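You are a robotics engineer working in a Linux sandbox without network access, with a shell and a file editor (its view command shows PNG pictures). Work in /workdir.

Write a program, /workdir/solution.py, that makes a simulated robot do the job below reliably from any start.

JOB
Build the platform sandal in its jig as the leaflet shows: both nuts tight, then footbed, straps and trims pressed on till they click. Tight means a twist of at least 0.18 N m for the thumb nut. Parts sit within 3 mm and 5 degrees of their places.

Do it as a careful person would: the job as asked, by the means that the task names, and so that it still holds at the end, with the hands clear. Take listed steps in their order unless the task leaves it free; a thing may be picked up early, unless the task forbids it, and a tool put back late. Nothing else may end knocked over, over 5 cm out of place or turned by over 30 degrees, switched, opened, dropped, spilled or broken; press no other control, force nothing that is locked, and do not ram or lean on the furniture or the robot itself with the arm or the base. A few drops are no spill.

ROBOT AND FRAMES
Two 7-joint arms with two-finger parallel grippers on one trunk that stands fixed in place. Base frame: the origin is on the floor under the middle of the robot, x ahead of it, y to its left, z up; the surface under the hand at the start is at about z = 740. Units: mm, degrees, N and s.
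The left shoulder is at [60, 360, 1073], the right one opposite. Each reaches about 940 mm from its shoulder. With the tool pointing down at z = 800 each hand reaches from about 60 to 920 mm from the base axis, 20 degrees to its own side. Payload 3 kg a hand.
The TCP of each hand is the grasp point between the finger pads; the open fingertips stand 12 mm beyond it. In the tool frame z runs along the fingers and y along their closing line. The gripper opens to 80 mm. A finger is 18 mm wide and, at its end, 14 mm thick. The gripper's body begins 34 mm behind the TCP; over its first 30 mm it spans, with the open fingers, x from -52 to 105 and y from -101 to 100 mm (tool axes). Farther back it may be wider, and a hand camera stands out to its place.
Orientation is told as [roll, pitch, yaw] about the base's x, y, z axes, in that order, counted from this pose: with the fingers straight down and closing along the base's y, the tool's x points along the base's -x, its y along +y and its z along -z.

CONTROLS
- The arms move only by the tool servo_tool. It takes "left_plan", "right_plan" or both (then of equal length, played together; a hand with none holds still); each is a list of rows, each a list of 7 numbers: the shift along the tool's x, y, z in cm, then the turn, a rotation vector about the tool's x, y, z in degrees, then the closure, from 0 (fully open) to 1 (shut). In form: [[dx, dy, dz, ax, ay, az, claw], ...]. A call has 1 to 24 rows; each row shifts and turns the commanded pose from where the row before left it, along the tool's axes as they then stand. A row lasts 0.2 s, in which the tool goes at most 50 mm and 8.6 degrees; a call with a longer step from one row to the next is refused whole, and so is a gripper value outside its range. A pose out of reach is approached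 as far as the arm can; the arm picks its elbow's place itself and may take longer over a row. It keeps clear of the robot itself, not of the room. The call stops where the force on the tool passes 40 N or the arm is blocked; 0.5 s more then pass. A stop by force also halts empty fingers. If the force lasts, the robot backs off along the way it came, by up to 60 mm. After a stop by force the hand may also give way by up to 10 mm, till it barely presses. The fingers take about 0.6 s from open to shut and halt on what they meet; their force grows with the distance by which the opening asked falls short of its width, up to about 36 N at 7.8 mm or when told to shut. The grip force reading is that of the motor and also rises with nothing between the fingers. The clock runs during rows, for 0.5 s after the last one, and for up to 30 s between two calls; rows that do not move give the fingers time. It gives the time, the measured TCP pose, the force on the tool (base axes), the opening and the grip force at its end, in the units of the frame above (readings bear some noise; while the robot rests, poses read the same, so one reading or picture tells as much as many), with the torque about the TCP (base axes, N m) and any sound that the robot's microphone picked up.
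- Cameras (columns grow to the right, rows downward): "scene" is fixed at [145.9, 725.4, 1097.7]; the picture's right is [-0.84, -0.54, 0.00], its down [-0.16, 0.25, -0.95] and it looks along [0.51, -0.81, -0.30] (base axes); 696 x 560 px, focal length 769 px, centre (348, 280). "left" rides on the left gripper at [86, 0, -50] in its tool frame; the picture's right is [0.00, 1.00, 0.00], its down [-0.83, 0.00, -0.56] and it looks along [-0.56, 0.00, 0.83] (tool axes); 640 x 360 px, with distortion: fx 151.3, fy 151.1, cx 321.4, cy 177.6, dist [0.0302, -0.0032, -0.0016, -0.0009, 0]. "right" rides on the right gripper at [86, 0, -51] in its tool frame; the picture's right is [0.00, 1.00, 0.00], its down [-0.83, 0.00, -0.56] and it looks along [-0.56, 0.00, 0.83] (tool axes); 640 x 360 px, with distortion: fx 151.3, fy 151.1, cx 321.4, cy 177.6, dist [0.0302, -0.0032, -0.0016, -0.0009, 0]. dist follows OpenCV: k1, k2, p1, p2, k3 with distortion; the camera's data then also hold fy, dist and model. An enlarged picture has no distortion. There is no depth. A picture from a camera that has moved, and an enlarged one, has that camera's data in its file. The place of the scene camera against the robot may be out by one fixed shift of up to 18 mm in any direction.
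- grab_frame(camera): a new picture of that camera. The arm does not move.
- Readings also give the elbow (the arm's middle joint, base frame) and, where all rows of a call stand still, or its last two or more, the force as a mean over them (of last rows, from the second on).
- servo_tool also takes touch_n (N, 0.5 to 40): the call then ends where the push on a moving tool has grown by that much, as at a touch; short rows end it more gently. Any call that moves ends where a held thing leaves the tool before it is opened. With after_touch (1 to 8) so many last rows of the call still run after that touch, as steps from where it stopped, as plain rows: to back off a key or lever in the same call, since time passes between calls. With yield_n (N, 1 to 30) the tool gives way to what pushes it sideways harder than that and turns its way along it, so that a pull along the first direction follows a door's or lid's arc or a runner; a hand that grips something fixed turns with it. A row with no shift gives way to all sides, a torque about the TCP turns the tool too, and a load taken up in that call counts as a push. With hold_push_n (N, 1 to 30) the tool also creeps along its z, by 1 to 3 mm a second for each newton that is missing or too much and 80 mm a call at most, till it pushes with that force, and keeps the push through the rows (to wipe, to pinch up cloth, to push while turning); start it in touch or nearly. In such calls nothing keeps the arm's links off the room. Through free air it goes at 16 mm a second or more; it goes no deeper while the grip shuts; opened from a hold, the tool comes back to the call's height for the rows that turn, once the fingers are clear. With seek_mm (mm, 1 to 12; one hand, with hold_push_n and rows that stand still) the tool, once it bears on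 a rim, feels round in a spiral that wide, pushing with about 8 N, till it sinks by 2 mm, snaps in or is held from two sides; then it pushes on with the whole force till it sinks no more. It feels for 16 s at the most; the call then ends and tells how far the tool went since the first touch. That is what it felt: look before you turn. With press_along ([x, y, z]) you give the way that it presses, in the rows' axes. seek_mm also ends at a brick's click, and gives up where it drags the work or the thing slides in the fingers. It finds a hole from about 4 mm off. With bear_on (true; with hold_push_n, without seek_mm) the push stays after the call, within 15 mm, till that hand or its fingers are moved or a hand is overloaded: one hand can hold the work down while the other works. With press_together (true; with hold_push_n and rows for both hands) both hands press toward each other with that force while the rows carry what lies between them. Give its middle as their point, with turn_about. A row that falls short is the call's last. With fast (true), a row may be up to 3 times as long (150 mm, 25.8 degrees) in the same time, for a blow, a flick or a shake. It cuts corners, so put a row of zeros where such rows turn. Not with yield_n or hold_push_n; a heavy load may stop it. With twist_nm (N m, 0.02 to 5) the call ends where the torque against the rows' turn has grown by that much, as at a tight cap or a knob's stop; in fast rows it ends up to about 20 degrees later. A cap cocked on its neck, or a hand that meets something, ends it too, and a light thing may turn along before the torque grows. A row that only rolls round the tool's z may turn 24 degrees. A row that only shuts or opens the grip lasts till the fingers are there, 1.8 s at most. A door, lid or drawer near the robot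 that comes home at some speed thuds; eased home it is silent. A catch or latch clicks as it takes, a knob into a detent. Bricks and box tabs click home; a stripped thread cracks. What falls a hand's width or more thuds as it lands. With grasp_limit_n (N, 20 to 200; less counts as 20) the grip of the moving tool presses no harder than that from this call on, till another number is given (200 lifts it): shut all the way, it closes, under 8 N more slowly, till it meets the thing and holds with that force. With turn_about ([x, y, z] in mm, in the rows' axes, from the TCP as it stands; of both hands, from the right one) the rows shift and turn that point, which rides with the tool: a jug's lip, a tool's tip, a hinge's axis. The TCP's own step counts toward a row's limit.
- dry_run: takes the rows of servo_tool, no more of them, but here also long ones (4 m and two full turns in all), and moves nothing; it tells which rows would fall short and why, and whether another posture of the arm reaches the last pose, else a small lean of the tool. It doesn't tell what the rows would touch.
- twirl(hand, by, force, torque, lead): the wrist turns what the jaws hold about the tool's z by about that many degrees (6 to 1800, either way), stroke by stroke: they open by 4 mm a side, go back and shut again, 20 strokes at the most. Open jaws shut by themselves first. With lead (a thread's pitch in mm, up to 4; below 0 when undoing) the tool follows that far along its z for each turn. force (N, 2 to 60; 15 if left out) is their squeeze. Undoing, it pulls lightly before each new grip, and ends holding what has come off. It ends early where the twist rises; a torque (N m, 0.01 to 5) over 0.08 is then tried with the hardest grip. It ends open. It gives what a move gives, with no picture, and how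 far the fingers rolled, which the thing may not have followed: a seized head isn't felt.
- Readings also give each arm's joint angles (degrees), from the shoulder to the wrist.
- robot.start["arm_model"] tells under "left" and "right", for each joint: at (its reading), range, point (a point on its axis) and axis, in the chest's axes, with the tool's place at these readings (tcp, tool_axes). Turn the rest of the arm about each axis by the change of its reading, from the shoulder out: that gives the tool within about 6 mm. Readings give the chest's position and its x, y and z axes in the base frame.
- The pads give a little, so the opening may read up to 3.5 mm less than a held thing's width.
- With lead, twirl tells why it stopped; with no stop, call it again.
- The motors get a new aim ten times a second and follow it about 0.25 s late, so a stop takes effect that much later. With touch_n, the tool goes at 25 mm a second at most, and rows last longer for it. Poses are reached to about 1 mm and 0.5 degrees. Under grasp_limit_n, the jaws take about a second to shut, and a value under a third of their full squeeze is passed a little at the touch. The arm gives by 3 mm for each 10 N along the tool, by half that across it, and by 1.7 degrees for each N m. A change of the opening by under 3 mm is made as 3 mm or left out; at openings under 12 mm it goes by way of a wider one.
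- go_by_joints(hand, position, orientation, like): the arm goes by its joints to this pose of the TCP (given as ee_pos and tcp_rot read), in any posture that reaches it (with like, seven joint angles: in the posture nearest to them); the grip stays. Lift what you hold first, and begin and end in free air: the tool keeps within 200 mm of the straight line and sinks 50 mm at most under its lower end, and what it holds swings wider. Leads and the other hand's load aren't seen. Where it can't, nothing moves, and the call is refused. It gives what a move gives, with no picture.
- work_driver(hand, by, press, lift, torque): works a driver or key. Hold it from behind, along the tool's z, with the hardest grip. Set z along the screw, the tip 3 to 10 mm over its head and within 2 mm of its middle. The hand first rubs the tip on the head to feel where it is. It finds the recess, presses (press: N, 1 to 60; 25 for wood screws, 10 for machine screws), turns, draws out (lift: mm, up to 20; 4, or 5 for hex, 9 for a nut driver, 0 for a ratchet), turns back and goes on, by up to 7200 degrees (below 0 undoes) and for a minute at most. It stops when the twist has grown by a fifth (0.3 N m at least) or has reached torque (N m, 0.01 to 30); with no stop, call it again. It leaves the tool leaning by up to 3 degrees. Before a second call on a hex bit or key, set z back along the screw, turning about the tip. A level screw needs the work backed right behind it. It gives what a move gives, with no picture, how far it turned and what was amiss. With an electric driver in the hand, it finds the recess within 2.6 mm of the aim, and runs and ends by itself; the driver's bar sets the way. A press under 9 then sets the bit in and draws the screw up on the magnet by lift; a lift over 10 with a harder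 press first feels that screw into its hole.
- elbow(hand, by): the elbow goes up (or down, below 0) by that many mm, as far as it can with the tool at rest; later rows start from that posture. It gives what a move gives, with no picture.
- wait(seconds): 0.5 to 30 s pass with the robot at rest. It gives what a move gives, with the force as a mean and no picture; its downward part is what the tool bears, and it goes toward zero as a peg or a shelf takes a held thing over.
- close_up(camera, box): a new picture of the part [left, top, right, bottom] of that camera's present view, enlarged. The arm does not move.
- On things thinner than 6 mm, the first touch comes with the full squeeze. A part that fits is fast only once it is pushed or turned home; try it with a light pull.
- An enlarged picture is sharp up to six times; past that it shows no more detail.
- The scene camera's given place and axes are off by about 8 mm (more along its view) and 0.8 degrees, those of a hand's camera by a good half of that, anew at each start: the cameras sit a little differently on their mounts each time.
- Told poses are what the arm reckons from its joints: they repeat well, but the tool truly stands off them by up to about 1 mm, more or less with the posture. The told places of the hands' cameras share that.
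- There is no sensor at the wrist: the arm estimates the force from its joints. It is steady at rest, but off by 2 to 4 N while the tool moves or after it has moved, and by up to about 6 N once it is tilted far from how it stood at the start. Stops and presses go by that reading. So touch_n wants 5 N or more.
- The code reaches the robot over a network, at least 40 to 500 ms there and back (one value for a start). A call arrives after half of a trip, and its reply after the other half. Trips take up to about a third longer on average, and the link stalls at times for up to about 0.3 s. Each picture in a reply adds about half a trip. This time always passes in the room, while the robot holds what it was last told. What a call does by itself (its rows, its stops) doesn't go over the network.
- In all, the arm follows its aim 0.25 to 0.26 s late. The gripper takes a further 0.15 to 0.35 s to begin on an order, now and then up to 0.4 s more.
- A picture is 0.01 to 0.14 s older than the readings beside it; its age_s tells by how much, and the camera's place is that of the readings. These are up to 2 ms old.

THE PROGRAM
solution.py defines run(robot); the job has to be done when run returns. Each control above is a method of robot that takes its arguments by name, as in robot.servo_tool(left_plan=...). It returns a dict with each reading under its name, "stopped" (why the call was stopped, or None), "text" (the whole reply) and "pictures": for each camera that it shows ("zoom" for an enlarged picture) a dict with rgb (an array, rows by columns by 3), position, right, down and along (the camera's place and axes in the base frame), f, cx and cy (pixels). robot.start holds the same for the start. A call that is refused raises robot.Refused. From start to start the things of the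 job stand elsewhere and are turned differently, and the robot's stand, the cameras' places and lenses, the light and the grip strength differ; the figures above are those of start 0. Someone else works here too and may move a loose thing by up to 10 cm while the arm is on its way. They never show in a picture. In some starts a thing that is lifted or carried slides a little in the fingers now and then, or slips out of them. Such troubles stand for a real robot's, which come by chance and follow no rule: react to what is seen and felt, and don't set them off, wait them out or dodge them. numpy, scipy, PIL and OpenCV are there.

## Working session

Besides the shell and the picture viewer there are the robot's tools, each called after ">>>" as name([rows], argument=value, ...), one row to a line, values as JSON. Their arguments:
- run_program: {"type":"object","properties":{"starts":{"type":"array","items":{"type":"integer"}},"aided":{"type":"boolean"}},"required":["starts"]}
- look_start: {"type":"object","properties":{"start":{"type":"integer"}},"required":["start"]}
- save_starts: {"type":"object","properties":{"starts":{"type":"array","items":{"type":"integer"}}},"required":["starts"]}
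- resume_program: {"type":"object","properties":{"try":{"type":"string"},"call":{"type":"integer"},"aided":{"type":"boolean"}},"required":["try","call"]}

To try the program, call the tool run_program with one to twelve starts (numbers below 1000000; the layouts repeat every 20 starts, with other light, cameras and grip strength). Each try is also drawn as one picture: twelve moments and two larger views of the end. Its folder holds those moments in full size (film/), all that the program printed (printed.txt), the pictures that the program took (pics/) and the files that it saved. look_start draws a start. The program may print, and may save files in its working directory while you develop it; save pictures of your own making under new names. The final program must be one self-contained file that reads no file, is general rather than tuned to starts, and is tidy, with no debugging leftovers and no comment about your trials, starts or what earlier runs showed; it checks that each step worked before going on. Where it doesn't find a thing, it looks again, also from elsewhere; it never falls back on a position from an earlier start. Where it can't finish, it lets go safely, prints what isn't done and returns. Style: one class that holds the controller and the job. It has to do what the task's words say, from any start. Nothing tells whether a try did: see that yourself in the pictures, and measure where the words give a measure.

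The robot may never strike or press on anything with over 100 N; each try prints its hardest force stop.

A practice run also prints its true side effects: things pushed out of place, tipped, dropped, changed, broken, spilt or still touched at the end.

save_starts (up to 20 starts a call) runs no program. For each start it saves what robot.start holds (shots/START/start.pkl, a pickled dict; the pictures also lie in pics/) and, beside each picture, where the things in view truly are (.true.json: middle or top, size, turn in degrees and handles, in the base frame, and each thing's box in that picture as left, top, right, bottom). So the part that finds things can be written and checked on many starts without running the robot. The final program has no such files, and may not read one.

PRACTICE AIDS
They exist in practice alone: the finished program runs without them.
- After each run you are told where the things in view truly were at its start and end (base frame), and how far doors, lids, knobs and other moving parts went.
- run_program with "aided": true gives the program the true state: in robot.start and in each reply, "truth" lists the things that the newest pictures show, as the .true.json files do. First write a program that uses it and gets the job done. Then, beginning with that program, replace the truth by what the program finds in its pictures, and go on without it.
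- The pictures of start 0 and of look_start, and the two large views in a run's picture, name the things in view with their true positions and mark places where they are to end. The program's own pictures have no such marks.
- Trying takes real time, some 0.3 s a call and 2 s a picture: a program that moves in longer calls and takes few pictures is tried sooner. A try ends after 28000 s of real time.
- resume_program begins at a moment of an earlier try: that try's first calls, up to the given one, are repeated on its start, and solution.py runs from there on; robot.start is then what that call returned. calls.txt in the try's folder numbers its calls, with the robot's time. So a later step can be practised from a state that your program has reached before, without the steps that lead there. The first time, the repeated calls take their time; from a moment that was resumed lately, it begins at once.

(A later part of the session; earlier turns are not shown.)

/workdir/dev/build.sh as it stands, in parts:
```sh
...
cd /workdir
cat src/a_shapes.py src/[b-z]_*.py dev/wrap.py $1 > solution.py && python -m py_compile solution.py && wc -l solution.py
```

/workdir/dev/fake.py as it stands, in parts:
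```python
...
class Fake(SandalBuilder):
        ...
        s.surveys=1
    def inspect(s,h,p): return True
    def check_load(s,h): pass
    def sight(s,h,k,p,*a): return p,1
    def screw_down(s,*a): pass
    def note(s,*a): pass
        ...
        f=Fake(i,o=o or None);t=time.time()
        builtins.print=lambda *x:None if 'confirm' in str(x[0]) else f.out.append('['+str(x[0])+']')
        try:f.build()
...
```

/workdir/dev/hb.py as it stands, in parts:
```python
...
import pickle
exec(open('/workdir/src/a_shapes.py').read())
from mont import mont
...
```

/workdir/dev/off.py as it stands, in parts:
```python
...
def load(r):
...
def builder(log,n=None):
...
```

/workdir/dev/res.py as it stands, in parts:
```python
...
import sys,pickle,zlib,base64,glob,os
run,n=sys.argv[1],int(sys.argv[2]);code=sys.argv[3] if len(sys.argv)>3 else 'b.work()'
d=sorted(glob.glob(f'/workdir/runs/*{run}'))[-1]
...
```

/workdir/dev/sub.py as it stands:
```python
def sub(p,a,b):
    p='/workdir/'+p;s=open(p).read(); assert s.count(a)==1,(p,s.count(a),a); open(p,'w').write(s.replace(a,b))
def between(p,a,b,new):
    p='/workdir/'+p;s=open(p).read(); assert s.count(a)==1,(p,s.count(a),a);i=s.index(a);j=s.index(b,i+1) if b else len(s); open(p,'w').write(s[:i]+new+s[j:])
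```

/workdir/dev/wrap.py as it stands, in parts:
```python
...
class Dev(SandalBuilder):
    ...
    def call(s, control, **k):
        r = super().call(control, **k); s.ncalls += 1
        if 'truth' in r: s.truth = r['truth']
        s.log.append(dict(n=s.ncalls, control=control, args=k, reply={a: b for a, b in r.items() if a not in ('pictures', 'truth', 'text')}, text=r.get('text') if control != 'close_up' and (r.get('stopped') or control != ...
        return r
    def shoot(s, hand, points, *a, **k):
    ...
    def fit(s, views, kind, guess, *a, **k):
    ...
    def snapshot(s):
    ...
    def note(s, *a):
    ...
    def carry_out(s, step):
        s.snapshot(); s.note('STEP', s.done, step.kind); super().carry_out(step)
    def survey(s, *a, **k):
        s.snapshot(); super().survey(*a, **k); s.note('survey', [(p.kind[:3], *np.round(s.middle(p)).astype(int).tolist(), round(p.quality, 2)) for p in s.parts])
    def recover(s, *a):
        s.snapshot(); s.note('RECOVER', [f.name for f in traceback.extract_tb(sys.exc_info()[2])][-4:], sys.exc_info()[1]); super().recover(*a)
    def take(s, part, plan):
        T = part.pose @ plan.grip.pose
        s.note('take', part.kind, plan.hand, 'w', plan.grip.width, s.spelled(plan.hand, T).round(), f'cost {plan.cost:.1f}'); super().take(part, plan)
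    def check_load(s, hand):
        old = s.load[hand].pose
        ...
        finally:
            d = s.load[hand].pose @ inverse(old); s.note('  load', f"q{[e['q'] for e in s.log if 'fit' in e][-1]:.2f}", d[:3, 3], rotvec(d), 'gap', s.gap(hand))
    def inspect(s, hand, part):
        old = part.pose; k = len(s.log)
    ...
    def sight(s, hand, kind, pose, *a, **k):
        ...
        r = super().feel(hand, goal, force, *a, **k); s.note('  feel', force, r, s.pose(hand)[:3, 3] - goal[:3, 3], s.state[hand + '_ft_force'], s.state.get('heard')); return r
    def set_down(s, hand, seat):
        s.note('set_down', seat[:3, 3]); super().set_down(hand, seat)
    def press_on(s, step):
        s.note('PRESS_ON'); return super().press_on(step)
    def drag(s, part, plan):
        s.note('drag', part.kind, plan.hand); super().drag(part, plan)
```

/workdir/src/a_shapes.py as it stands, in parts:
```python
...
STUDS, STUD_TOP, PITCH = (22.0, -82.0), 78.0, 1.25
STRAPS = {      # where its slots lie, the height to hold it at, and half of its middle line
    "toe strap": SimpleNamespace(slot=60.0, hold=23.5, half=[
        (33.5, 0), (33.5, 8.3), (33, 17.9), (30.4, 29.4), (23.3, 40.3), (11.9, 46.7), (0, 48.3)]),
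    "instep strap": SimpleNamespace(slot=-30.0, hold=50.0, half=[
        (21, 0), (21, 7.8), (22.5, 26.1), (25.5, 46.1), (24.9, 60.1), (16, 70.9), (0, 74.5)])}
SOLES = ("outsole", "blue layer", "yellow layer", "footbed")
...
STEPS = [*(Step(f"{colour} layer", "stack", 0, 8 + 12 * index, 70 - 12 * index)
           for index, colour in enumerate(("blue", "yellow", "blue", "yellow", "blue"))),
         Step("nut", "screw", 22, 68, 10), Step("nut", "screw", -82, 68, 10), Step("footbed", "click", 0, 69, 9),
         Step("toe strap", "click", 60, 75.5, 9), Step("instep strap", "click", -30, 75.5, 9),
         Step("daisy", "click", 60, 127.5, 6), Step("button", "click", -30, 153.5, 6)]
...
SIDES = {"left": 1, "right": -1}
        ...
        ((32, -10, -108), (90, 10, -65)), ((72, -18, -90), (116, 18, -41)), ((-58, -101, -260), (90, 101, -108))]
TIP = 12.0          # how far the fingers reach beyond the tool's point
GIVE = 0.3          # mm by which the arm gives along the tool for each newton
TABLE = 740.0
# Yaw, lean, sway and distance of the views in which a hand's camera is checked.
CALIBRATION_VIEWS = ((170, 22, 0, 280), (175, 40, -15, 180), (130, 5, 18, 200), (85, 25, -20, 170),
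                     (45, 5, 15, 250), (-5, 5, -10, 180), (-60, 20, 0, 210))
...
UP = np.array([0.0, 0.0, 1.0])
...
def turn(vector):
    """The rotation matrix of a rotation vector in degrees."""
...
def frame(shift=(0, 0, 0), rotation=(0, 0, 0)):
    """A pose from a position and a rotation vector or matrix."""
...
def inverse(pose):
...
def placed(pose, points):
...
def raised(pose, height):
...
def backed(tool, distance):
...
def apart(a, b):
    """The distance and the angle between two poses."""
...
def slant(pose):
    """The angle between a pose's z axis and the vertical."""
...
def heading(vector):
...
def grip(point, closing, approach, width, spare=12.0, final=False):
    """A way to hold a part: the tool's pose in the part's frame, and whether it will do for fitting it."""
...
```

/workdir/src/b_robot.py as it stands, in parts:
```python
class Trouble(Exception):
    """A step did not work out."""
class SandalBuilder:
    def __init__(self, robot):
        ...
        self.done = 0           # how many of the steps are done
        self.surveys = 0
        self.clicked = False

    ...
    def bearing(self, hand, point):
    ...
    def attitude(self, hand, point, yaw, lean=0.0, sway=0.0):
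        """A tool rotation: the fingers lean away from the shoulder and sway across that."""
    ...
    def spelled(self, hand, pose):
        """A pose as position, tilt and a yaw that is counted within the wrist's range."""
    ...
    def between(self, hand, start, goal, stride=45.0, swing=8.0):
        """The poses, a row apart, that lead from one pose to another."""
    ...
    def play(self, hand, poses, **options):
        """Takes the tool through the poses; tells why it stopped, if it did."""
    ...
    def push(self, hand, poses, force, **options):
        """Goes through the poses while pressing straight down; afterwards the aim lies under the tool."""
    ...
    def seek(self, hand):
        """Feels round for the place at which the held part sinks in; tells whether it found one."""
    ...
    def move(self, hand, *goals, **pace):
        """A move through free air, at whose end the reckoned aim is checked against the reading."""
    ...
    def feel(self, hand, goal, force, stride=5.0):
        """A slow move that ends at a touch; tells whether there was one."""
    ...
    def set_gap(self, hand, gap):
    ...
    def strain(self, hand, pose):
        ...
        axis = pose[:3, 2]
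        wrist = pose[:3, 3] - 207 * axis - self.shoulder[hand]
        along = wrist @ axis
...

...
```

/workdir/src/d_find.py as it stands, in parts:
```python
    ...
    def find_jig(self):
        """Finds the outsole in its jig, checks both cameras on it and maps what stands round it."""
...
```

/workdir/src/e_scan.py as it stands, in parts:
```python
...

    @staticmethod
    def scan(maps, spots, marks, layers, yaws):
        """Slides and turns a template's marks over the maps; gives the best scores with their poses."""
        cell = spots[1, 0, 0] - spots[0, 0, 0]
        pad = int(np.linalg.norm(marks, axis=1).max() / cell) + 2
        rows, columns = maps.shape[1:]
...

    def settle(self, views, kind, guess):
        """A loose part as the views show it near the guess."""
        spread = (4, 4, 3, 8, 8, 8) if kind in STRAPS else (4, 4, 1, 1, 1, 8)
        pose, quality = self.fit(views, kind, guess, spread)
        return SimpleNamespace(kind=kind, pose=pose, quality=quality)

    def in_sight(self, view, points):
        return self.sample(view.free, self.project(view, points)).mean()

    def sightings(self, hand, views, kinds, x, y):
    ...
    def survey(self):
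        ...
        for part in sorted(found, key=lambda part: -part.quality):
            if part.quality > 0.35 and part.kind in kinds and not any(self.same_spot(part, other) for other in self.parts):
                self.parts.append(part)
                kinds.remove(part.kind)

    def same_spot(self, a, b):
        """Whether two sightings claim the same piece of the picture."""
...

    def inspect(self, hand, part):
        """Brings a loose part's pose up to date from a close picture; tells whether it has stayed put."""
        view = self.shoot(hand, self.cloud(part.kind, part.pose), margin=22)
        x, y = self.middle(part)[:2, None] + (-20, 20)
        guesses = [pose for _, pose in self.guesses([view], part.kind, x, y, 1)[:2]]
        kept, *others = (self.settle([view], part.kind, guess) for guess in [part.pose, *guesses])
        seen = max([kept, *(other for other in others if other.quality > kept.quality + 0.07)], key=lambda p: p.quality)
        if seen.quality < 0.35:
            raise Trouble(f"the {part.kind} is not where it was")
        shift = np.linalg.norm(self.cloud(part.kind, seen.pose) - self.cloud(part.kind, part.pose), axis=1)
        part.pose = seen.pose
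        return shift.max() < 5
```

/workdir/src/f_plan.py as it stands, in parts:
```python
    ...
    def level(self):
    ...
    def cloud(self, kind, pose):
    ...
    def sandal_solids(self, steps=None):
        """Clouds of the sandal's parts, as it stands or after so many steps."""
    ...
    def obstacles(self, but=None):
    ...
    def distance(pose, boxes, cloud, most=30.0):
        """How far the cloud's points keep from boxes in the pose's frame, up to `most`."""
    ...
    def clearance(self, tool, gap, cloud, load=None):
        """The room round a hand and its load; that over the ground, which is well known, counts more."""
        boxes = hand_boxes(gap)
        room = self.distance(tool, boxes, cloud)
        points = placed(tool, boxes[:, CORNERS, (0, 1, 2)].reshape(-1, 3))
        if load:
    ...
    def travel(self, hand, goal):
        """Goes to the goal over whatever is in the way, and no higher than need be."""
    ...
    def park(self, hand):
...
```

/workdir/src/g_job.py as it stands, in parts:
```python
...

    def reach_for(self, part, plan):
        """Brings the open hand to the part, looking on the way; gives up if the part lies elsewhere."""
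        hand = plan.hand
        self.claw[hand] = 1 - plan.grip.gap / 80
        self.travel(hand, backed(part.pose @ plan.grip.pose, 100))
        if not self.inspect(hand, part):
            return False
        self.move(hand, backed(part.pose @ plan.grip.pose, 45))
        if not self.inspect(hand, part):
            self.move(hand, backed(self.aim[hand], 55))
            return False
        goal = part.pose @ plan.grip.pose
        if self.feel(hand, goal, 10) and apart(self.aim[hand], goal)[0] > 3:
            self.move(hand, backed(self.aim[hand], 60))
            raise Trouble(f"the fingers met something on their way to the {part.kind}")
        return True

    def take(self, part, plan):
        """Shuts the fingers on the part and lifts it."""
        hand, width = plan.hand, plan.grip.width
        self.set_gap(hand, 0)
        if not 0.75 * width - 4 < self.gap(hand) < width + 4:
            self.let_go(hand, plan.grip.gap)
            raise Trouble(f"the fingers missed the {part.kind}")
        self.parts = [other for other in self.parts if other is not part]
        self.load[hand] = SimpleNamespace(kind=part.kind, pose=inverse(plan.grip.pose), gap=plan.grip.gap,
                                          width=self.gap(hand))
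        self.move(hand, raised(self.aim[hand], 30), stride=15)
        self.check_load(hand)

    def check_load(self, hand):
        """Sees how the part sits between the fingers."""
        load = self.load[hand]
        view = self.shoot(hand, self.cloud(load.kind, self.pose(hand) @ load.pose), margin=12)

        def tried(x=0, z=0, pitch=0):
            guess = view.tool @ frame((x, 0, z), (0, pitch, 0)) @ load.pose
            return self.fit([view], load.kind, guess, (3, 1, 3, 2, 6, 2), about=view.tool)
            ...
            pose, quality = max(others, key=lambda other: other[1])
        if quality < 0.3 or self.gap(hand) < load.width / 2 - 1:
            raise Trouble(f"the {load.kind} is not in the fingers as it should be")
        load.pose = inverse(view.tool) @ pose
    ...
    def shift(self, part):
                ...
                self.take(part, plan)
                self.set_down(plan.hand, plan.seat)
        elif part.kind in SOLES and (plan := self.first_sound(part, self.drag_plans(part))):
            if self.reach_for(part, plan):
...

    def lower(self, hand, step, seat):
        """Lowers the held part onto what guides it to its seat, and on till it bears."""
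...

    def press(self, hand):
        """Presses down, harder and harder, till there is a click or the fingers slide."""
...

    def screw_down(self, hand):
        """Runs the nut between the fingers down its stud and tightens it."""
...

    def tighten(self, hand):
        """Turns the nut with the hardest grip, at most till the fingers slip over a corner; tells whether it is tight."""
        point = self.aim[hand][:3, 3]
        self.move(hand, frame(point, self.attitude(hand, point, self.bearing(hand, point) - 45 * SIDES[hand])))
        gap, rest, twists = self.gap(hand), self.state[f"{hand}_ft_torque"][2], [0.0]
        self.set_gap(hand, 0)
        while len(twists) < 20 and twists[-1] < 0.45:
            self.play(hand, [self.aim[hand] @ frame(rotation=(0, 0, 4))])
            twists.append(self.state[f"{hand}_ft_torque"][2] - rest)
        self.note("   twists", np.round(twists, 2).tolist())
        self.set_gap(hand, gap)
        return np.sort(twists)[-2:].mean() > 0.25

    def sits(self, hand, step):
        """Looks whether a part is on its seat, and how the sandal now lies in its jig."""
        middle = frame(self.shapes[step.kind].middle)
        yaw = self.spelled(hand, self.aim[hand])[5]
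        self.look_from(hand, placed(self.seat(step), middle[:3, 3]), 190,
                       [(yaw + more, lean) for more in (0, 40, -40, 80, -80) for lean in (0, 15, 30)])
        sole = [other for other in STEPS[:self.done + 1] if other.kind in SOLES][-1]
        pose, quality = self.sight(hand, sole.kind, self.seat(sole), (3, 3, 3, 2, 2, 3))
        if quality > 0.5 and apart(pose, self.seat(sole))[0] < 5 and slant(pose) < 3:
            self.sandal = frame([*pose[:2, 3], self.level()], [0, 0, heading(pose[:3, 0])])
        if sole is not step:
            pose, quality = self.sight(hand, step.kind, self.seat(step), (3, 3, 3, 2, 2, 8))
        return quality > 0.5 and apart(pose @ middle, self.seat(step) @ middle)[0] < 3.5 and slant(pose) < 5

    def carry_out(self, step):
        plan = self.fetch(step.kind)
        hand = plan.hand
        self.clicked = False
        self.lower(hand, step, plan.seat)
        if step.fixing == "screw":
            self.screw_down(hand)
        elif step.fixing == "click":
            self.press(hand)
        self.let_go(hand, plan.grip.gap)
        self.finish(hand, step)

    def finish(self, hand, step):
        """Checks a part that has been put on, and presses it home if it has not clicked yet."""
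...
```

View /workdir/runs/020_start10/film.png

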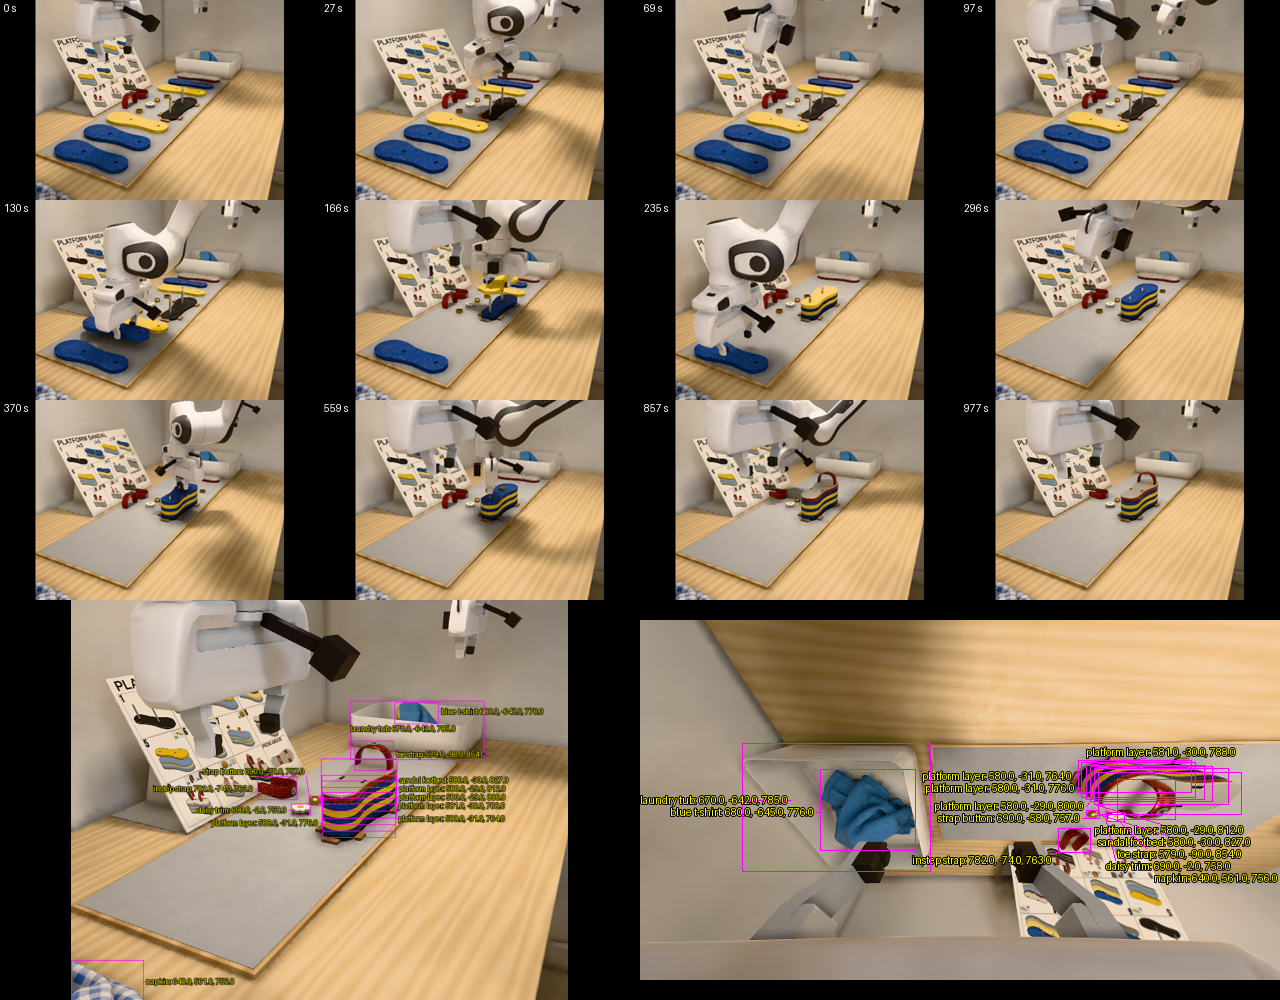

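View /tmp/m.png

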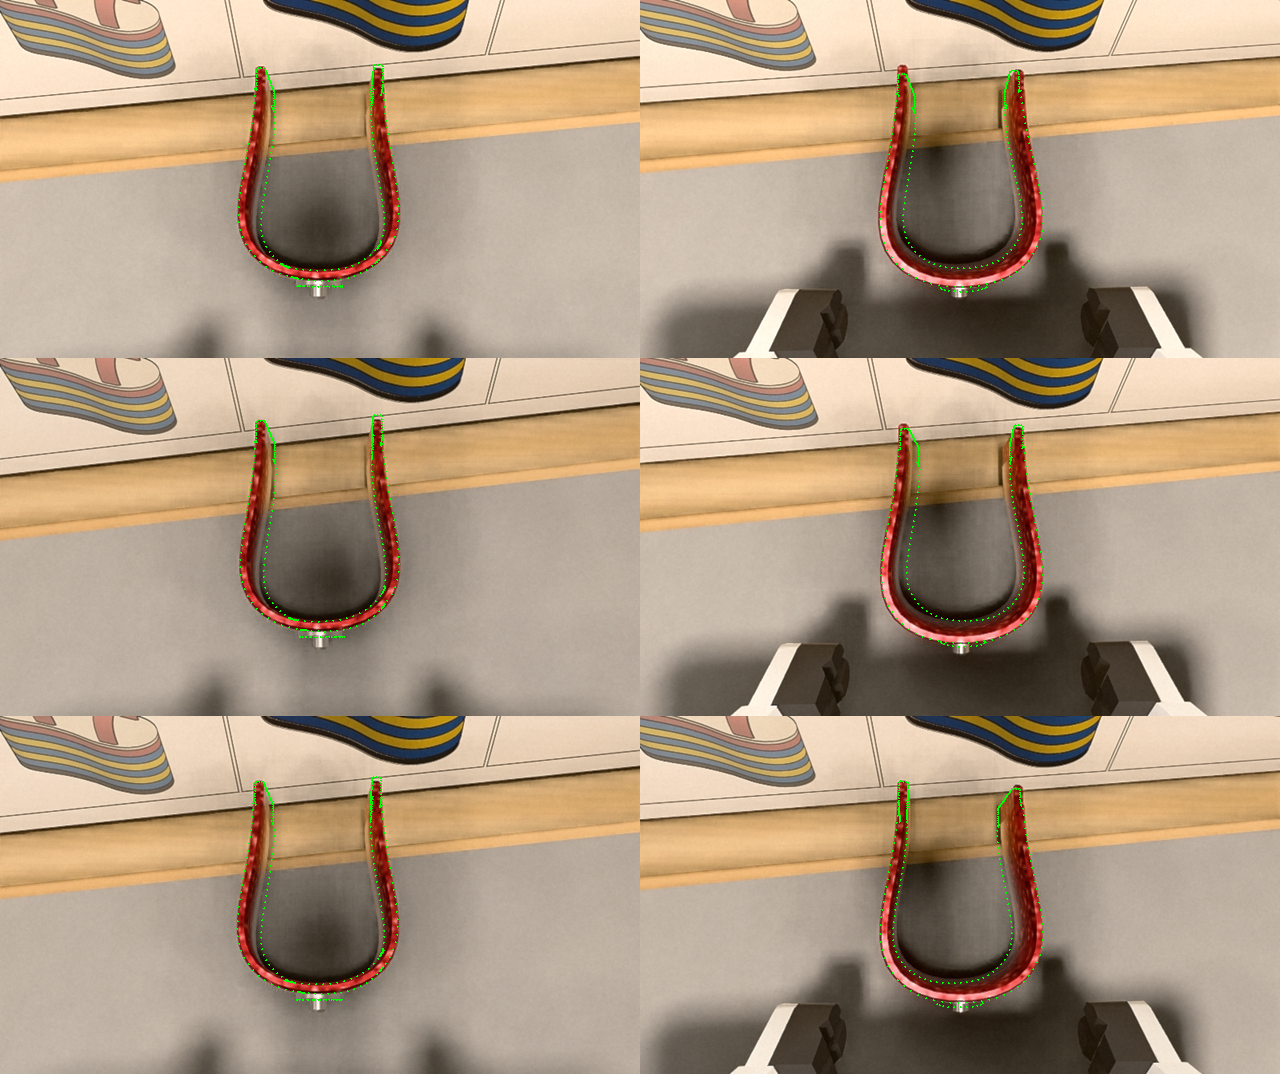

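```bash
cd /workdir/dev && cat > /tmp/e.py <<'E'
from sub import *
sub('src/a_shapes.py','''TIP = 12.0          #''','''WRIST, WRIST_SWEEP, WRIST_RADIUS = 207.0, 140.0, 52.0       # its rounded links sweep a disc behind the tool
TIP = 12.0          #''')
sub('src/b_robot.py','pose[:3, 3] - 207 * axis','pose[:3, 3] - WRIST * axis')
sub('src/f_plan.py','''        room = self.distance(tool, boxes, cloud)
        points =''','''        x, y, z = placed(inverse(tool), cloud[cloud[:, 2] > self.level() + 30]).T
        wrist = np.hypot(np.maximum(np.hypot(x, y) - WRIST_SWEEP, 0), z + WRIST).min(initial=np.inf)
        room = min(self.distance(tool, boxes, cloud), wrist - WRIST_RADIUS)
        points =''')
between('src/e_scan.py','    def settle(','    def in_sight(','''    def settle(self, views, kind, guess):
        """A loose part as the views show it near the guess: at rest, unless it clearly leans on something."""
        pose, quality = self.fit(views, kind, guess, (4, 4, 0.4, 0.1, 0.1, 8))
        leaning, better = self.fit(views, kind, guess, (4, 4, 3, 8, 8, 8))
        if better > quality + 0.12:
            pose, quality = leaning, better - 0.12
        return SimpleNamespace(kind=kind, pose=pose, quality=quality)

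''')
E
python - < /tmp/e.py
cat > /tmp/a.py <<'E'
from off import *
# survey + inspect statistics with the new settle
for run in ('020_start10','020_start2','020_start0'):
    log,V=load(run)
    byn={v.n:v for v in V}
    print(run)
    for v in V:
        if 'inspect' not in v.tag: continue
        b=builder(log,v.n);b.lens[v.hand]=v.lens
        fits=[e for e in log if 'fit' in e and e['views']==[v.n]]
        kind=fits[0]['fit']
        if kind not in STRAPS: continue
        out=[]
        for f in fits[1:2]:
            p1,q1=b.fit([v],kind,f['guess'],(4,4,.4,.1,.1,8));p2,q2=b.fit([v],kind,f['guess'],(4,4,3,8,8,8))
            tr=[t['centre'] for t in v.truth if kind in t['name']]
            out.append(f"{q1:.2f} {placed(p1,b.shapes[kind].middle)} loose {q2:.2f} {placed(p2,b.shapes[kind].middle)} true {tr}")
        print(' ',v.n,kind[:3],*out)
E
python - < /tmp/a.py
```

```text
020_start10
  371 toe 0.32 [755.   27.4 778.6] loose 0.32 [754.2  28.2 779.7] true [[763.0, 28.0, 778.0]]
  374 toe 0.36 [779.4  27.5 762.4] loose 0.43 [779.4  27.5 760.5] true [[763.0, 28.0, 778.0]]
  376 toe 0.64 [765.   28.8 778.9] loose 0.72 [764.4  28.8 779.6] true [[763.0, 28.0, 778.0]]
  398 ins 0.64 [781.7 -75.1 762.6] loose 0.63 [781.7 -74.4 764. ] true [[782.0, -74.0, 763.0]]
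  400 ins 0.58 [779.8 -75.3 762.6] loose 0.52 [779.5 -75.9 762.9] true [[782.0, -74.0, 763.0]]
  406 ins 0.65 [781.7 -73.6 762.4] loose 0.65 [782.2 -73.6 762. ] true [[782.0, -74.0, 763.0]]
  411 ins 0.67 [782.  -74.1 762.5] loose 0.64 [781.8 -74.6 763.7] true [[782.0, -74.0, 763.0]]
  413 ins 0.58 [780.3 -74.6 762.6] loose 0.49 [779.4 -74.3 763.9] true [[782.0, -74.0, 763.0]]
  452 ins 0.62 [782.2 -74.2 762.4] loose 0.60 [781.9 -74.9 763.2] true [[782.0, -74.0, 763.0]]
  454 ins 0.61 [780.6 -74.9 762.5] loose 0.57 [780.7 -74.3 764. ] true [[782.0, -74.0, 763.0]]
020_start2
  302 toe 0.49 [ 852.8 -154.   762.5] loose 0.56 [ 852.8 -153.9  762.1] true [[854.0, -155.0, 763.0]]
  304 toe 0.58 [ 846.  -127.   762.5] loose 0.63 [ 845.7 -127.   761.7] true [[847.0, -126.0, 763.0]]
  308 toe 0.49 [ 846.2 -126.5  762.4] loose 0.49 [ 846.  -126.6  761.7] true [[847.0, -126.0, 763.0]]
  310 toe 0.39 [ 847.9 -128.8  762.5] loose 0.46 [ 848.3 -128.6  761.5] true [[847.0, -126.0, 763.0]]
  323 toe 0.41 [ 843.8 -346.2  762.5] loose 0.47 [ 844.3 -346.6  763.3] true [[844.0, -344.0, 763.0]]
  325 toe 0.61 [ 842.8 -344.6  762.6] loose 0.57 [ 842.7 -344.4  764. ] true [[844.0, -344.0, 763.0]]
  350 ins 0.53 [ 880.3 -202.   762.7] loose 0.75 [ 878.6 -203.2  764.5] true [[879.0, -205.0, 763.0]]
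  356 ins 0.33 [ 880.1 -208.5  762.6] loose 0.37 [ 879.1 -209.6  763.1] true [[879.0, -205.0, 763.0]]
  358 ins 0.25 [ 938.5 -199.6  778.4] loose 0.22 [ 939.3 -199.5  778.7] true [[879.0, -205.0, 763.0]]
  371 ins 0.65 [661.3  81.9 762.4] loose 0.64 [661.6  81.9 762. ] true [[663.0, 82.0, 763.0]]
  373 ins 0.66 [661.   81.2 762.6] loose 0.49 [661.1  80.5 763.4] true [[663.0, 82.0, 763.0]]
020_start0
  376 ins 0.61 [774.2 -98.8 761.9] loose 0.67 [773.8 -98.9 763.3] true [[773.0, -100.0, 763.0]]
  378 ins 0.56 [773.8 -98.1 761.9] loose 0.71 [773.5 -98.5 763.4] true [[773.0, -100.0, 763.0]]
  390 toe 0.68 [795.3 -20.5 761.8] loose 0.67 [795.5 -20.5 761.8] true [[796.0, -20.0, 763.0]]
  392 toe 0.56 [796.1 -20.9 762.1] loose 0.78 [794.6 -20.7 763.2] true [[796.0, -20.0, 763.0]]
```

```bash
cd /workdir/dev && cat > /tmp/e.py <<'E'
from sub import *
between('src/e_scan.py','    def inspect(',None,'''    def inspect(self, hand, part):
        """Brings a loose part's pose up to date from a close picture."""
        view = self.shoot(hand, self.cloud(part.kind, part.pose), margin=22)
        x, y = self.middle(part)[:2, None] + (-20, 20)
        guesses = [pose for _, pose in self.guesses([view], part.kind, x, y, 1)[:3]]
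        kept, *others = (self.settle([view], part.kind, guess) for guess in [part.pose, *guesses])
        seen = max([kept, *(other for other in others if other.quality > kept.quality + 0.07)], key=lambda p: p.quality)
        if not self.convincing(seen):
            raise Trouble(f"the {part.kind} is not where it was")
        part.pose = seen.pose
''')
sub('src/e_scan.py','''            if part.quality > 0.35 and part.kind in kinds and not any(self.same_spot(part, other) for other in self.parts):
''','''            if self.convincing(part) and part.kind in kinds and not any(self.same_spot(part, p) for p in self.parts):
''')
sub('src/e_scan.py','''    def same_spot(''','''    @staticmethod
    def convincing(part):
        return part.quality > (0.35 if part.kind in STRAPS else 0.45)

    def same_spot(''')
between('src/g_job.py','    def reach_for(','    def check_load(','''    def reach_for(self, part, plan):
        """Brings the open hand to the part, looking on the way; gives up if the part lies elsewhere."""
        hand, goal = plan.hand, part.pose @ plan.grip.pose
        self.claw[hand] = 1 - plan.grip.gap / 80
        for distance, go in ((100, self.travel), (45, self.move)):
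            go(hand, backed(goal, distance))
            self.inspect(hand, part)
            shift, angle = apart(goal, part.pose @ plan.grip.pose)
            if shift > 7 or angle > 12:
                self.move(hand, backed(goal, 100))
                return False
            goal = part.pose @ plan.grip.pose
        if self.feel(hand, goal, 10) and apart(self.aim[hand], goal)[0] > 3:
            self.move(hand, backed(self.aim[hand], 80))
            raise Trouble(f"the hand met something on its way to the {part.kind}")
        return True

    def take(self, part, plan):
        """Shuts the fingers on the part and lifts it."""
        hand, width = plan.hand, plan.grip.width
        self.set_gap(hand, 0)
        if not 0.75 * width - 4 < self.gap(hand) < width + 4:
            self.let_go(hand, plan.grip.gap)
            raise Trouble(f"the fingers missed the {part.kind}")
        self.parts = [other for other in self.parts if other is not part]
        self.load[hand] = SimpleNamespace(kind=part.kind, pose=inverse(plan.grip.pose), gap=plan.grip.gap,
                                          width=self.gap(hand), source=self.aim[hand])
        self.move(hand, raised(self.aim[hand], 30), stride=15)
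        self.check_load(hand)

    def holding(self, hand):
        return self.load[hand] and self.gap(hand) > self.load[hand].width / 2 - 0.5

''')
sub('src/g_job.py','''        load = self.load[hand]
        view = self.shoot(hand, self.cloud(load.kind, self.pose(hand) @ load.pose), margin=12)
''','''        load = self.load[hand]
        view = self.shoot(hand, self.cloud(load.kind, self.pose(hand) @ load.pose), margin=12)
        if not self.holding(hand):
            raise Trouble(f"the {load.kind} has slipped out of the fingers")
''')
sub('src/g_job.py','''        if quality < 0.3 or self.gap(hand) < load.width / 2 - 1:
''','''        if quality < 0.3:
''')
between('src/g_job.py','    def set_down(','    def drag(','''    def set_down(self, hand, goal):
        """Lays the held part on the board, with the tool at the goal or where the part touches."""
        load = self.load[hand]
        self.travel(hand, raised(goal, 40))
        self.feel(hand, raised(goal, -1), 6)
        self.let_go(hand, load.gap)

''')
sub('src/g_job.py','''                self.set_down(plan.hand, plan.seat)
        elif''','''                self.set_down(plan.hand, plan.seat @ plan.grip.pose)
                self.parts.append(SimpleNamespace(kind=part.kind, pose=plan.seat))
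        elif''')
between('src/g_job.py','    def lower(','    def press(','''    def enter(self, hand, step, goal):
        """Gets the held part, which bears on something, into its guide; tells whether it went in."""
        def sunk():
            return self.clicked or self.pose(hand)[2, 3] - goal[2, 3] < step.rise - 3.5

        if step.fixing == "click" and not sunk():
            self.push(hand, [self.aim[hand]] * 8, 10)
            self.note("   nudge", self.pose(hand)[:3, 3] - goal[:3, 3], self.state.get("heard"))
        return sunk() or self.seek(hand) or sunk()

    def lower(self, hand, step, seat):
        """Lowers the held part onto what guides it to its seat, and on till it bears."""
        load = self.load[hand]
        for _ in range(4):
            if step.kind not in SOLES:
                self.travel(hand, raised(seat @ inverse(load.pose), 100))
                seat = self.sight_seat(hand, step, seat)
            self.travel(hand, raised(seat @ inverse(load.pose), step.rise + 15))
            self.check_load(hand)
            goal = seat @ inverse(load.pose)
            if self.clearance(raised(goal, 3), load.width + 4, self.obstacles()) < 0.5:
                raise Trouble(f"the {step.kind} has slid too far in the fingers")
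            self.move(hand, raised(goal, step.rise + 10), raised(goal, step.rise + 4), stride=6)
            self.feel(hand, raised(goal, max(step.rise - 12, -2)), 6, stride=4)
            entered = self.enter(hand, step, goal)
            self.note("   lower", entered, self.pose(hand)[:3, 3] - goal[:3, 3], (self.state["stopped"] or "")[30:90])
            if entered and step.fixing == "stack":
                self.feel(hand, raised(self.aim[hand], goal[2, 3] - 2 - self.aim[hand][2, 3]), 20, stride=4)
                entered = self.pose(hand)[2, 3] - goal[2, 3] < 2.5
            if entered:
                return
            self.move(hand, raised(goal, step.rise + 15), stride=15)
        raise Trouble(f"the {step.kind} would not go onto its seat")

''')
between('src/g_job.py','    def tighten(',None,'''    def tighten(self, hand):
        """Turns the nut with the hardest grip, at most till the fingers slip over a corner; tells whether it is tight."""
        point = self.aim[hand][:3, 3]
        self.move(hand, frame(point, self.attitude(hand, point, self.bearing(hand, point) - 45 * SIDES[hand])))
        gap, rest, twists = self.gap(hand), self.state[f"{hand}_ft_torque"][2], [0.0]
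        self.set_gap(hand, 0)
        while len(twists) < 20 and twists[-1] < 0.4 and not twists[-1] < max(twists) > TIGHT:
            self.play(hand, [self.aim[hand] @ frame(rotation=(0, 0, 4))])
            twists.append(self.state[f"{hand}_ft_torque"][2] - rest)
        self.note("   twists", np.round(twists, 2).tolist())
        self.set_gap(hand, gap)
        return max(twists) > TIGHT

    def look_at_seat(self, hand, step, turned=0):
        yaw = self.spelled(hand, self.aim[hand])[5] + turned
        self.look_from(hand, placed(self.seat(step), self.shapes[step.kind].middle), 190,
                       [(yaw + more, lean) for more in (0, 40, -40, 80, -80, 130, -130) for lean in (0, 15, 30)])

    def sits(self, hand, step):
        """Looks whether a part is on its seat, and how the sandal now lies in its jig."""
        middle = frame(self.shapes[step.kind].middle)
        sole = [other for other in STEPS[:self.done + 1] if other.kind in SOLES][-1]
        for turned in (0, 50):
            self.look_at_seat(hand, step, turned)
            pose, quality = self.sight(hand, sole.kind, self.seat(sole), (3, 3, 3, 2, 2, 3))
            if quality > 0.6 and apart(pose, self.seat(sole))[0] < 5 and slant(pose) < 3:
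                self.sandal = frame([*pose[:2, 3], self.level()], [0, 0, heading(pose[:3, 0])])
            if sole is not step:
                pose, quality = self.sight(hand, step.kind, self.seat(step), (3, 3, 3, 2, 2, 8))
            if quality > 0.45 and apart(pose @ middle, self.seat(step) @ middle)[0] < 4 and slant(pose) < 5:
                return True
        return False

    def finish(self, hand, step):
        """Checks a part that has been put on, after pressing it home if it has not clicked yet."""
        if step.fixing == "click" and not self.clicked and self.perched(hand, step):
            hand = self.press_on(step)
        if step.fixing == "click" and not self.clicked:
            raise Trouble(f"the {step.kind} did not click home")
        if not self.sits(hand, step):
            raise Trouble(f"the {step.kind} does not sit as it should")

    def carry_out(self, step):
        if self.done == 3:
            self.clear_round()
        plan = self.fetch(step.kind)
        hand = self.fitter = plan.hand
        self.clicked = False
        self.lower(hand, step, plan.seat)
        if step.fixing == "screw":
            self.screw_down(hand)
        elif step.fixing == "click":
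            self.press(hand)
        self.let_go(hand, plan.grip.gap)
        self.finish(hand, step)

    # ---- After a mishap ----

    def free_hands(self):
        """Lays back what a hand still holds, and lifts empty fingers clear."""
        for hand in SIDES:
            if self.holding(hand):
                self.move(hand, raised(self.aim[hand], 50), stride=15)
                self.set_down(hand, self.load[hand].source)
            elif self.aim[hand][2, 3] < self.level() + 200:
                self.let_go(hand, min(self.gap(hand) + 10, 80))
            self.load[hand] = None
            self.set_gap(hand, 80)

    def perched(self, hand, step):
        """Looks for the step's part on its guide, above its seat or on it; gives it if it is there."""
        self.look_at_seat(hand, step)
        seat, seen = self.seat(step), []
        for height in np.linspace(0, step.rise, int(step.rise / 6) + 2):
            pose, quality = self.sight(hand, step.kind, raised(seat, height), (3, 3, 4, 4, 4, 8))
            x, y, z = pose[:3, 3] - seat[:3, 3]
            if quality > 0.5 and np.hypot(x, y) < 4 and -4 < z < step.rise + 4 and slant(pose) < 10:
                seen.append(SimpleNamespace(kind=step.kind, pose=pose, quality=quality))
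        return max(seen, key=lambda part: part.quality, default=None)

    def take_up(self, step):
        """Finishes the step if its part has been left on its guide; tells whether it had."""
        hand = self.fitter
        part = hand and self.perched(hand, step)
        if not part:
            return False
        if step.fixing == "screw":
            part.pose = raised(self.seat(step), max(part.pose[2, 3] - self.seat(step)[2, 3], 0) + 1)
            grips = [grip for grip in self.grips[step.kind] if grip.final]
            plan = self.sound_hold(part.pose, grips, f"no hand can reach the {step.kind}")
            hand, tool = plan.hand, part.pose @ plan.grip.pose
            self.claw[hand] = 1 - plan.grip.gap / 80
            self.travel(hand, raised(tool, 40))
            self.feel(hand, tool, 8)
            self.set_gap(hand, 0)
            self.seek(hand)
            self.screw_down(hand)
            self.let_go(hand, plan.grip.gap)
        elif step.fixing == "stack":
            hand = self.press_on(step, part.pose)
        self.finish(hand, step)
        return True

    def build(self):
        """Takes the steps in their order, with several tries at each."""
        troubles = 0
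        while self.done < len(STEPS) and troubles < TRIES:
            try:
                self.attempt(STEPS[self.done], again=troubles > 0)
                self.done, self.fitter, troubles = self.done + 1, None, 0
            except (Trouble, self.robot.Refused) as trouble:
                print(f"Step {self.done + 1}: {trouble}.")
                troubles += 1
        self.withdraw()

    def attempt(self, step, again):
        if again:
            self.free_hands()
            if self.take_up(step):
                return
        if not len(self.room):
            self.find_jig()
        if again or not self.surveys:
            self.survey()
        self.carry_out(step)

    def withdraw(self):
        """Takes the hands clear and tells what is not done."""
        try:
            if self.done < len(STEPS):
                self.free_hands()
            for hand in SIDES:
                self.park(hand)
        except (Trouble, self.robot.Refused) as trouble:
            print(f"The hands are not parked: {trouble}.")
        missing = ", ".join(step.kind for step in STEPS[self.done:])
        print(f"Not fitted: {missing}." if missing else "The sandal is built.")
''')
between('src/g_job.py','    def press_on(','    def screw_down(','''    def sound_hold(self, pose, grips, failing):
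        """A plan that brings a hand to one of these grips on a part that stays where it is."""
        cloud = self.obstacles()
        plan = self.first_sound(SimpleNamespace(pose=pose), self.plans(self.holds(pose, grips, cloud), [pose], cloud))
        if not plan:
            raise Trouble(failing)
        return plan

    def press_on(self, step, pose):
        """Presses a part that sits at this pose down onto its seat with shut fingers."""
        top = (-30 if step.kind in SOLES else 0, 0, self.shapes[step.kind].box[1, 2] + TIP + 4)
        grips = [grip(top, turn([0, 0, yaw])[0], -UP, 0) for yaw in range(0, 360, 30)]
        seat = self.seat(step)
        plan = self.sound_hold(seat, grips, f"no hand can press on the {step.kind}")
        hand, tool = plan.hand, seat @ plan.grip.pose
        self.claw[hand] = 1.0
        self.travel(hand, raised(tool, 30 + pose[2, 3] - seat[2, 3]))
        self.feel(hand, raised(tool, -8), 6 if step.fixing == "click" else 15)
        if step.fixing == "click":
            self.press(hand)
        self.move(hand, raised(tool, 100))
        return hand

''')
sub('src/g_job.py','''        if step.fixing == "click" and not self.clicked and self.perched(hand, step):
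            hand = self.press_on(step)
''','''        if step.fixing == "click" and not self.clicked and (part := self.perched(hand, step)):
            hand = self.press_on(step, part.pose)
''')
sub('src/a_shapes.py','''STRAPS = {  ''','''TIGHT = 0.28        # N m: a reading that proves a nut tight, with room for the reading's error
STRAPS = {  ''')
sub('src/a_shapes.py','''TABLE = 740.0
''','''TABLE = 740.0
TRIES = 6           # at each step
''')
sub('src/b_robot.py','''        self.surveys = 0
''','''        self.fitter = None      # the hand that has set out for the seat in this step
        self.surveys = 0
''')
sub('dev/wrap.py','''    def recover(s, *a):
        s.snapshot(); s.note('RECOVER', [f.name for f in traceback.extract_tb(sys.exc_info()[2])][-4:], sys.exc_info()[1]); super().recover(*a)
''','''    def attempt(s, step, again):
        s.snapshot(); s.note('STEP', s.done, step.kind, 'AGAIN' if again else '')
        try: super().attempt(step, again)
        except Exception as e:
            s.note('TROUBLE', [f.name for f in traceback.extract_tb(sys.exc_info()[2])][-4:], repr(e)); raise
''')
sub('dev/wrap.py','''        s.snapshot(); s.note('STEP', s.done, step.kind); super().carry_out(step)''','''        s.snapshot(); super().carry_out(step)''')
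sub('dev/wrap.py','''    def press_on(s, step):
        s.note('PRESS_ON'); return super().press_on(step)''','''    def press_on(s, *a):
        s.note('PRESS_ON'); return super().press_on(*a)''')
sub('dev/wrap.py','''        s.note('set_down', seat[:3, 3]); super()''','''        s.note('set_down', s.spelled(hand, seat).round()); super()''')
sub('dev/wrap.py','''        if 'truth' in r: s.truth = r['truth']
''','''        if 'truth' in r: s.truth = r['truth']
        if r.get('heard') or (r.get('stopped') and 'as much as was asked' not in r['stopped'] and 'sank' not in r['stopped'] and control != 'twirl'): s.note('   !', control, r.get('heard') or '', (r.get('stopped') or '')[:150])
''')
sub('dev/res.py',"'b.work()'","'b.build()'")
sub('dev/fake.py',"    def inspect(s,h,p): return True","    def inspect(s,h,p): pass")
sub('dev/fake.py',"    def sight(s,h,k,p,*a): return p,1","    def sight(s,h,k,p,*a): return p,1\n    def seek(s,h): return True")
sub('dev/fake.py',"if 'confirm' in str(x[0])","if 'built' in str(x[0])")
E
python - < /tmp/e.py && bash all20.sh
```

```text
0 25s r:blu r:yel l:blu r:but/15 > l:yel l:blu r:nut l:nut drag/0 r:foo l:toeW/20(16) > r:toe/45 r:insW/20(14) > l:ins/50 r:dai r:but
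1 28s r:blu r:yel l:blu r:but > l:yel l:blu r:nut l:nut drag/0 r:foo l:toeW/20(16) > r:toe/45 r:insW(10) > l:ins/45 r:dai r:but
2 12s r:blu r:yel l:blu r:nut/15 > r:yel l:blu r:nut r:nut drag/0 r:foo r:toeW/20(12) > r:toe/45 r:insW/20(12) > l:ins/45 r:dai r:but
3 35s r:blu r:yel l:blu r:but > r:nut > l:yel l:blu r:nut(9) r:nut drag/0 r:foo l:toeW/20(19) > r:toe/45(11) r:ins/15 r:dai r:but
4 26s r:blu r:yel l:blu r:dai > r:nut > l:yel l:blu r:nut r:nut drag/0 r:foo r:insW(18) > r:toe/15 r:ins > l:ins/45 r:dai r:but
5 12s r:blu r:yel l:blu r:yel drag/0 l:blu r:nut(9) r:nut drag/0 r:foo r:toeW/20(15) > r:toe/45 r:insW(10) > l:ins/45 r:dai r:but
6 28s r:blu r:yel l:blu r:insW/20(14) > r:nut > l:yel drag/0 l:blu r:nut(10) r:nut drag/0 r:foo r:toe/15 r:ins > l:ins/45 r:dai r:but
7 24s r:blu r:yel l:blu r:but > r:yel l:blu r:nut r:nut drag/0 r:foo r:toe/15 r:insW > l:ins/40 r:dai r:but
8 65s r:blu r:yel l:blu r:dai/15 > r:but/15 > r:nut > l:nut/15 > l:yel l:blu r:nut l:nut drag/0 r:foo [Step 9: no hand can take the toe strap where it lies.]
9 30s l:blu r:yel r:blu r:insW/20(12) > r:nut > r:nut/15 > l:yel drag/0 l:blu l:nut r:nut drag/0 r:foo r:toe/15 r:ins > l:ins/45 r:dai r:but
10 7s r:blu r:yel l:blu l:yel l:blu r:nut(10) l:nut drag/0 r:foo l:toe/15 r:insW/20(12) > l:ins/45 r:dai r:but
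11 25s r:blu r:yel l:blu r:insW(16) > r:nut > r:yel drag/0 l:blu r:nut r:nut drag/0 r:foo r:toe/15 r:ins > l:ins/45 r:dai r:but
12 52s r:blu r:yel l:blu r:but > r:nut > r:nut/15 > l:yel drag/0 l:blu l:nut r:nut drag/0 r:foo l:toeW(13) > r:toe/45 r:ins(9) > l:ins/45 r:dai r:but
13 25s r:blu r:yel l:blu r:but > r:nut > l:yel drag/0 l:blu r:nut r:nut drag/12 r:foo l:toe/15(16) > r:toe/45(11) r:ins/15(12) > l:ins/40 r:dai r:but
14 36s r:blu r:yel l:blu r:dai > r:but > l:yel l:blu l:nut(9) r:nut drag/0 r:foo r:ins/15(10) > r:toe/15 l:ins/45 r:dai r:but
15 30s r:blu r:yel l:blu r:but/24(12) > r:nut > l:yel l:blu r:nut r:nut drag/0 r:foo l:toeW/20(17) > r:toe/45 r:insW(11) > !strain1.08['fetch', 'reach_for', 'travel'][ 519.  253.  914.    0.  -26. -106.][ 532.  135.  837.    0.  -45. -180.] l:ins/45 r:dai r:but
16 16s r:blu r:yel l:blu l:yel l:blu l:nut r:nut/15(14) > r:nut drag/0 r:foo l:toeW/20(18) > r:toe/45(11) r:ins/15 r:dai r:but
17 26s r:blu r:yel l:blu r:nut/15(10) > l:yel drag/0 l:blu r:nut r:nut(12) > r:nut drag/0 r:foo r:toeW/20(15) > r:toe/45 r:insW/20(13) > l:ins/45 r:dai r:but
18 11s r:blu r:yel l:blu r:dai > r:yel l:blu r:nut r:nut drag/0 r:foo r:toeW(13) > r:toe/45 r:insW(9) > l:ins/45 r:dai r:but
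19 31s r:blu r:yel l:blu r:but > l:yel l:blu r:nut r:nut drag/0 r:foo r:toeW(13) > r:toe/45 r:insW(10) > l:ins/45 r:dai r:but
```

```bash
cd /workdir/dev && cat > /tmp/a.py <<'E'
from fake import *
f=Fake(8)
try: f.build()
except SystemError: pass
print(f.out)
f.surveys=0
for p in f.parts: print(p.kind,f.middle(p),p.pose[:3,0],p.pose[:3,2])
print(f.board[:3,3])
part=[p for p in f.parts if p.kind=='toe strap'][0]
for h in f.holds(part.pose,f.grips[part.kind],f.obstacles()): print(h.hand,round(h.cost,1),h.grip.width,f.spelled(h.hand,part.pose@h.grip.pose).round())
print('alone')
for h in f.holds(part.pose,f.grips[part.kind],np.vstack([f.room,*f.sandal_solids()]))[:5]: print(h.hand,round(h.cost,1),h.grip.width,f.spelled(h.hand,part.pose@h.grip.pose).round())
print([len(s) for s in f.spare_seats(part)])
print([o.kind for o in f.blockers(part)])
for t in f.T:
    if 'strap' in t['name']: print(t)
E
python - < /tmp/a.py; ls ../shots/8/pics
```

```text
Step 9: no hand can take the toe strap where it lies.
['r:blu', 'r:yel', 'l:blu', 'r:dai/15', '>', 'r:but/15', '>', 'r:nut', '>', 'l:nut/15', '>', 'l:yel', 'l:blu', 'r:nut', 'l:nut', 'drag/0', 'r:foo']
daisy [775.   -8.  756.4] [0.8 0.6 0. ] [0. 0. 1.]
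instep strap [ 852.  -108.   762.5] [-0.  0. -1.] [-0.2  1.   0. ]
blue layer [ 755. -320.  756.] [1. 0. 0.] [0. 0. 1.]
yellow layer [ 755. -210.  756.] [1. 0. 0.] [0. 0. 1.]
yellow layer [755. 150. 756.] [1. 0. 0.] [0. 0. 1.]
blue layer [755. 260. 756.] [1. 0. 0.] [0. 0. 1.]
blue layer [755. 370. 756.] [1. 0. 0.] [0. 0. 1.]
footbed [ 811. -421.  758.] [ 1.  -0.1  0. ] [0. 0. 1.]
button [796.  -77.  755.2] [-0.2  1.   0. ] [0. 0. 1.]
nut [ 753. -118.  755.] [ 0.2 -1.   0. ] [0. 0. 1.]
nut [790.  60. 755.] [0. 1. 0.] [0. 0. 1.]
toe strap [863.   28.  778.6] [1. 0. 0.] [0. 0. 1.]
[680. -30. 750.]
alone
[0, 0, 0, 0, 0, 0, 0, 0, 0, 0, 0, 0, 18, 6, 18, 6, 6, 12]
[]
{'name': 'instep strap', 'centre': [852.0, -108.0, 763.0], 'size': [26.0, 56.0, 83.0], 'yaw': -77.0, 'tilt': 90, 'foot_top_z': [750.0, 776.0], 'box': [350, 219, 380, 240]}
{'name': 'strap button', 'centre': [796.0, -77.0, 757.0], 'size': [22.0, 22.0, 14.0], 'yaw': 100.0, 'tilt': 0, 'foot_top_z': [750.0, 764.0], 'box': [376, 210, 384, 219]}
{'name': 'toe strap', 'centre': [863.0, 28.0, 778.0], 'size': [26.0, 71.0, 57.0], 'yaw': 0.0, 'tilt': 0, 'foot_top_z': [750.0, 807.0], 'box': [418, 227, 427, 246]}
000_left.json
000_left.png
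000_left.true.json
000_right.json
000_right.png
000_right.true.json
000_scene.json
000_scene.png
000_scene.true.json
```

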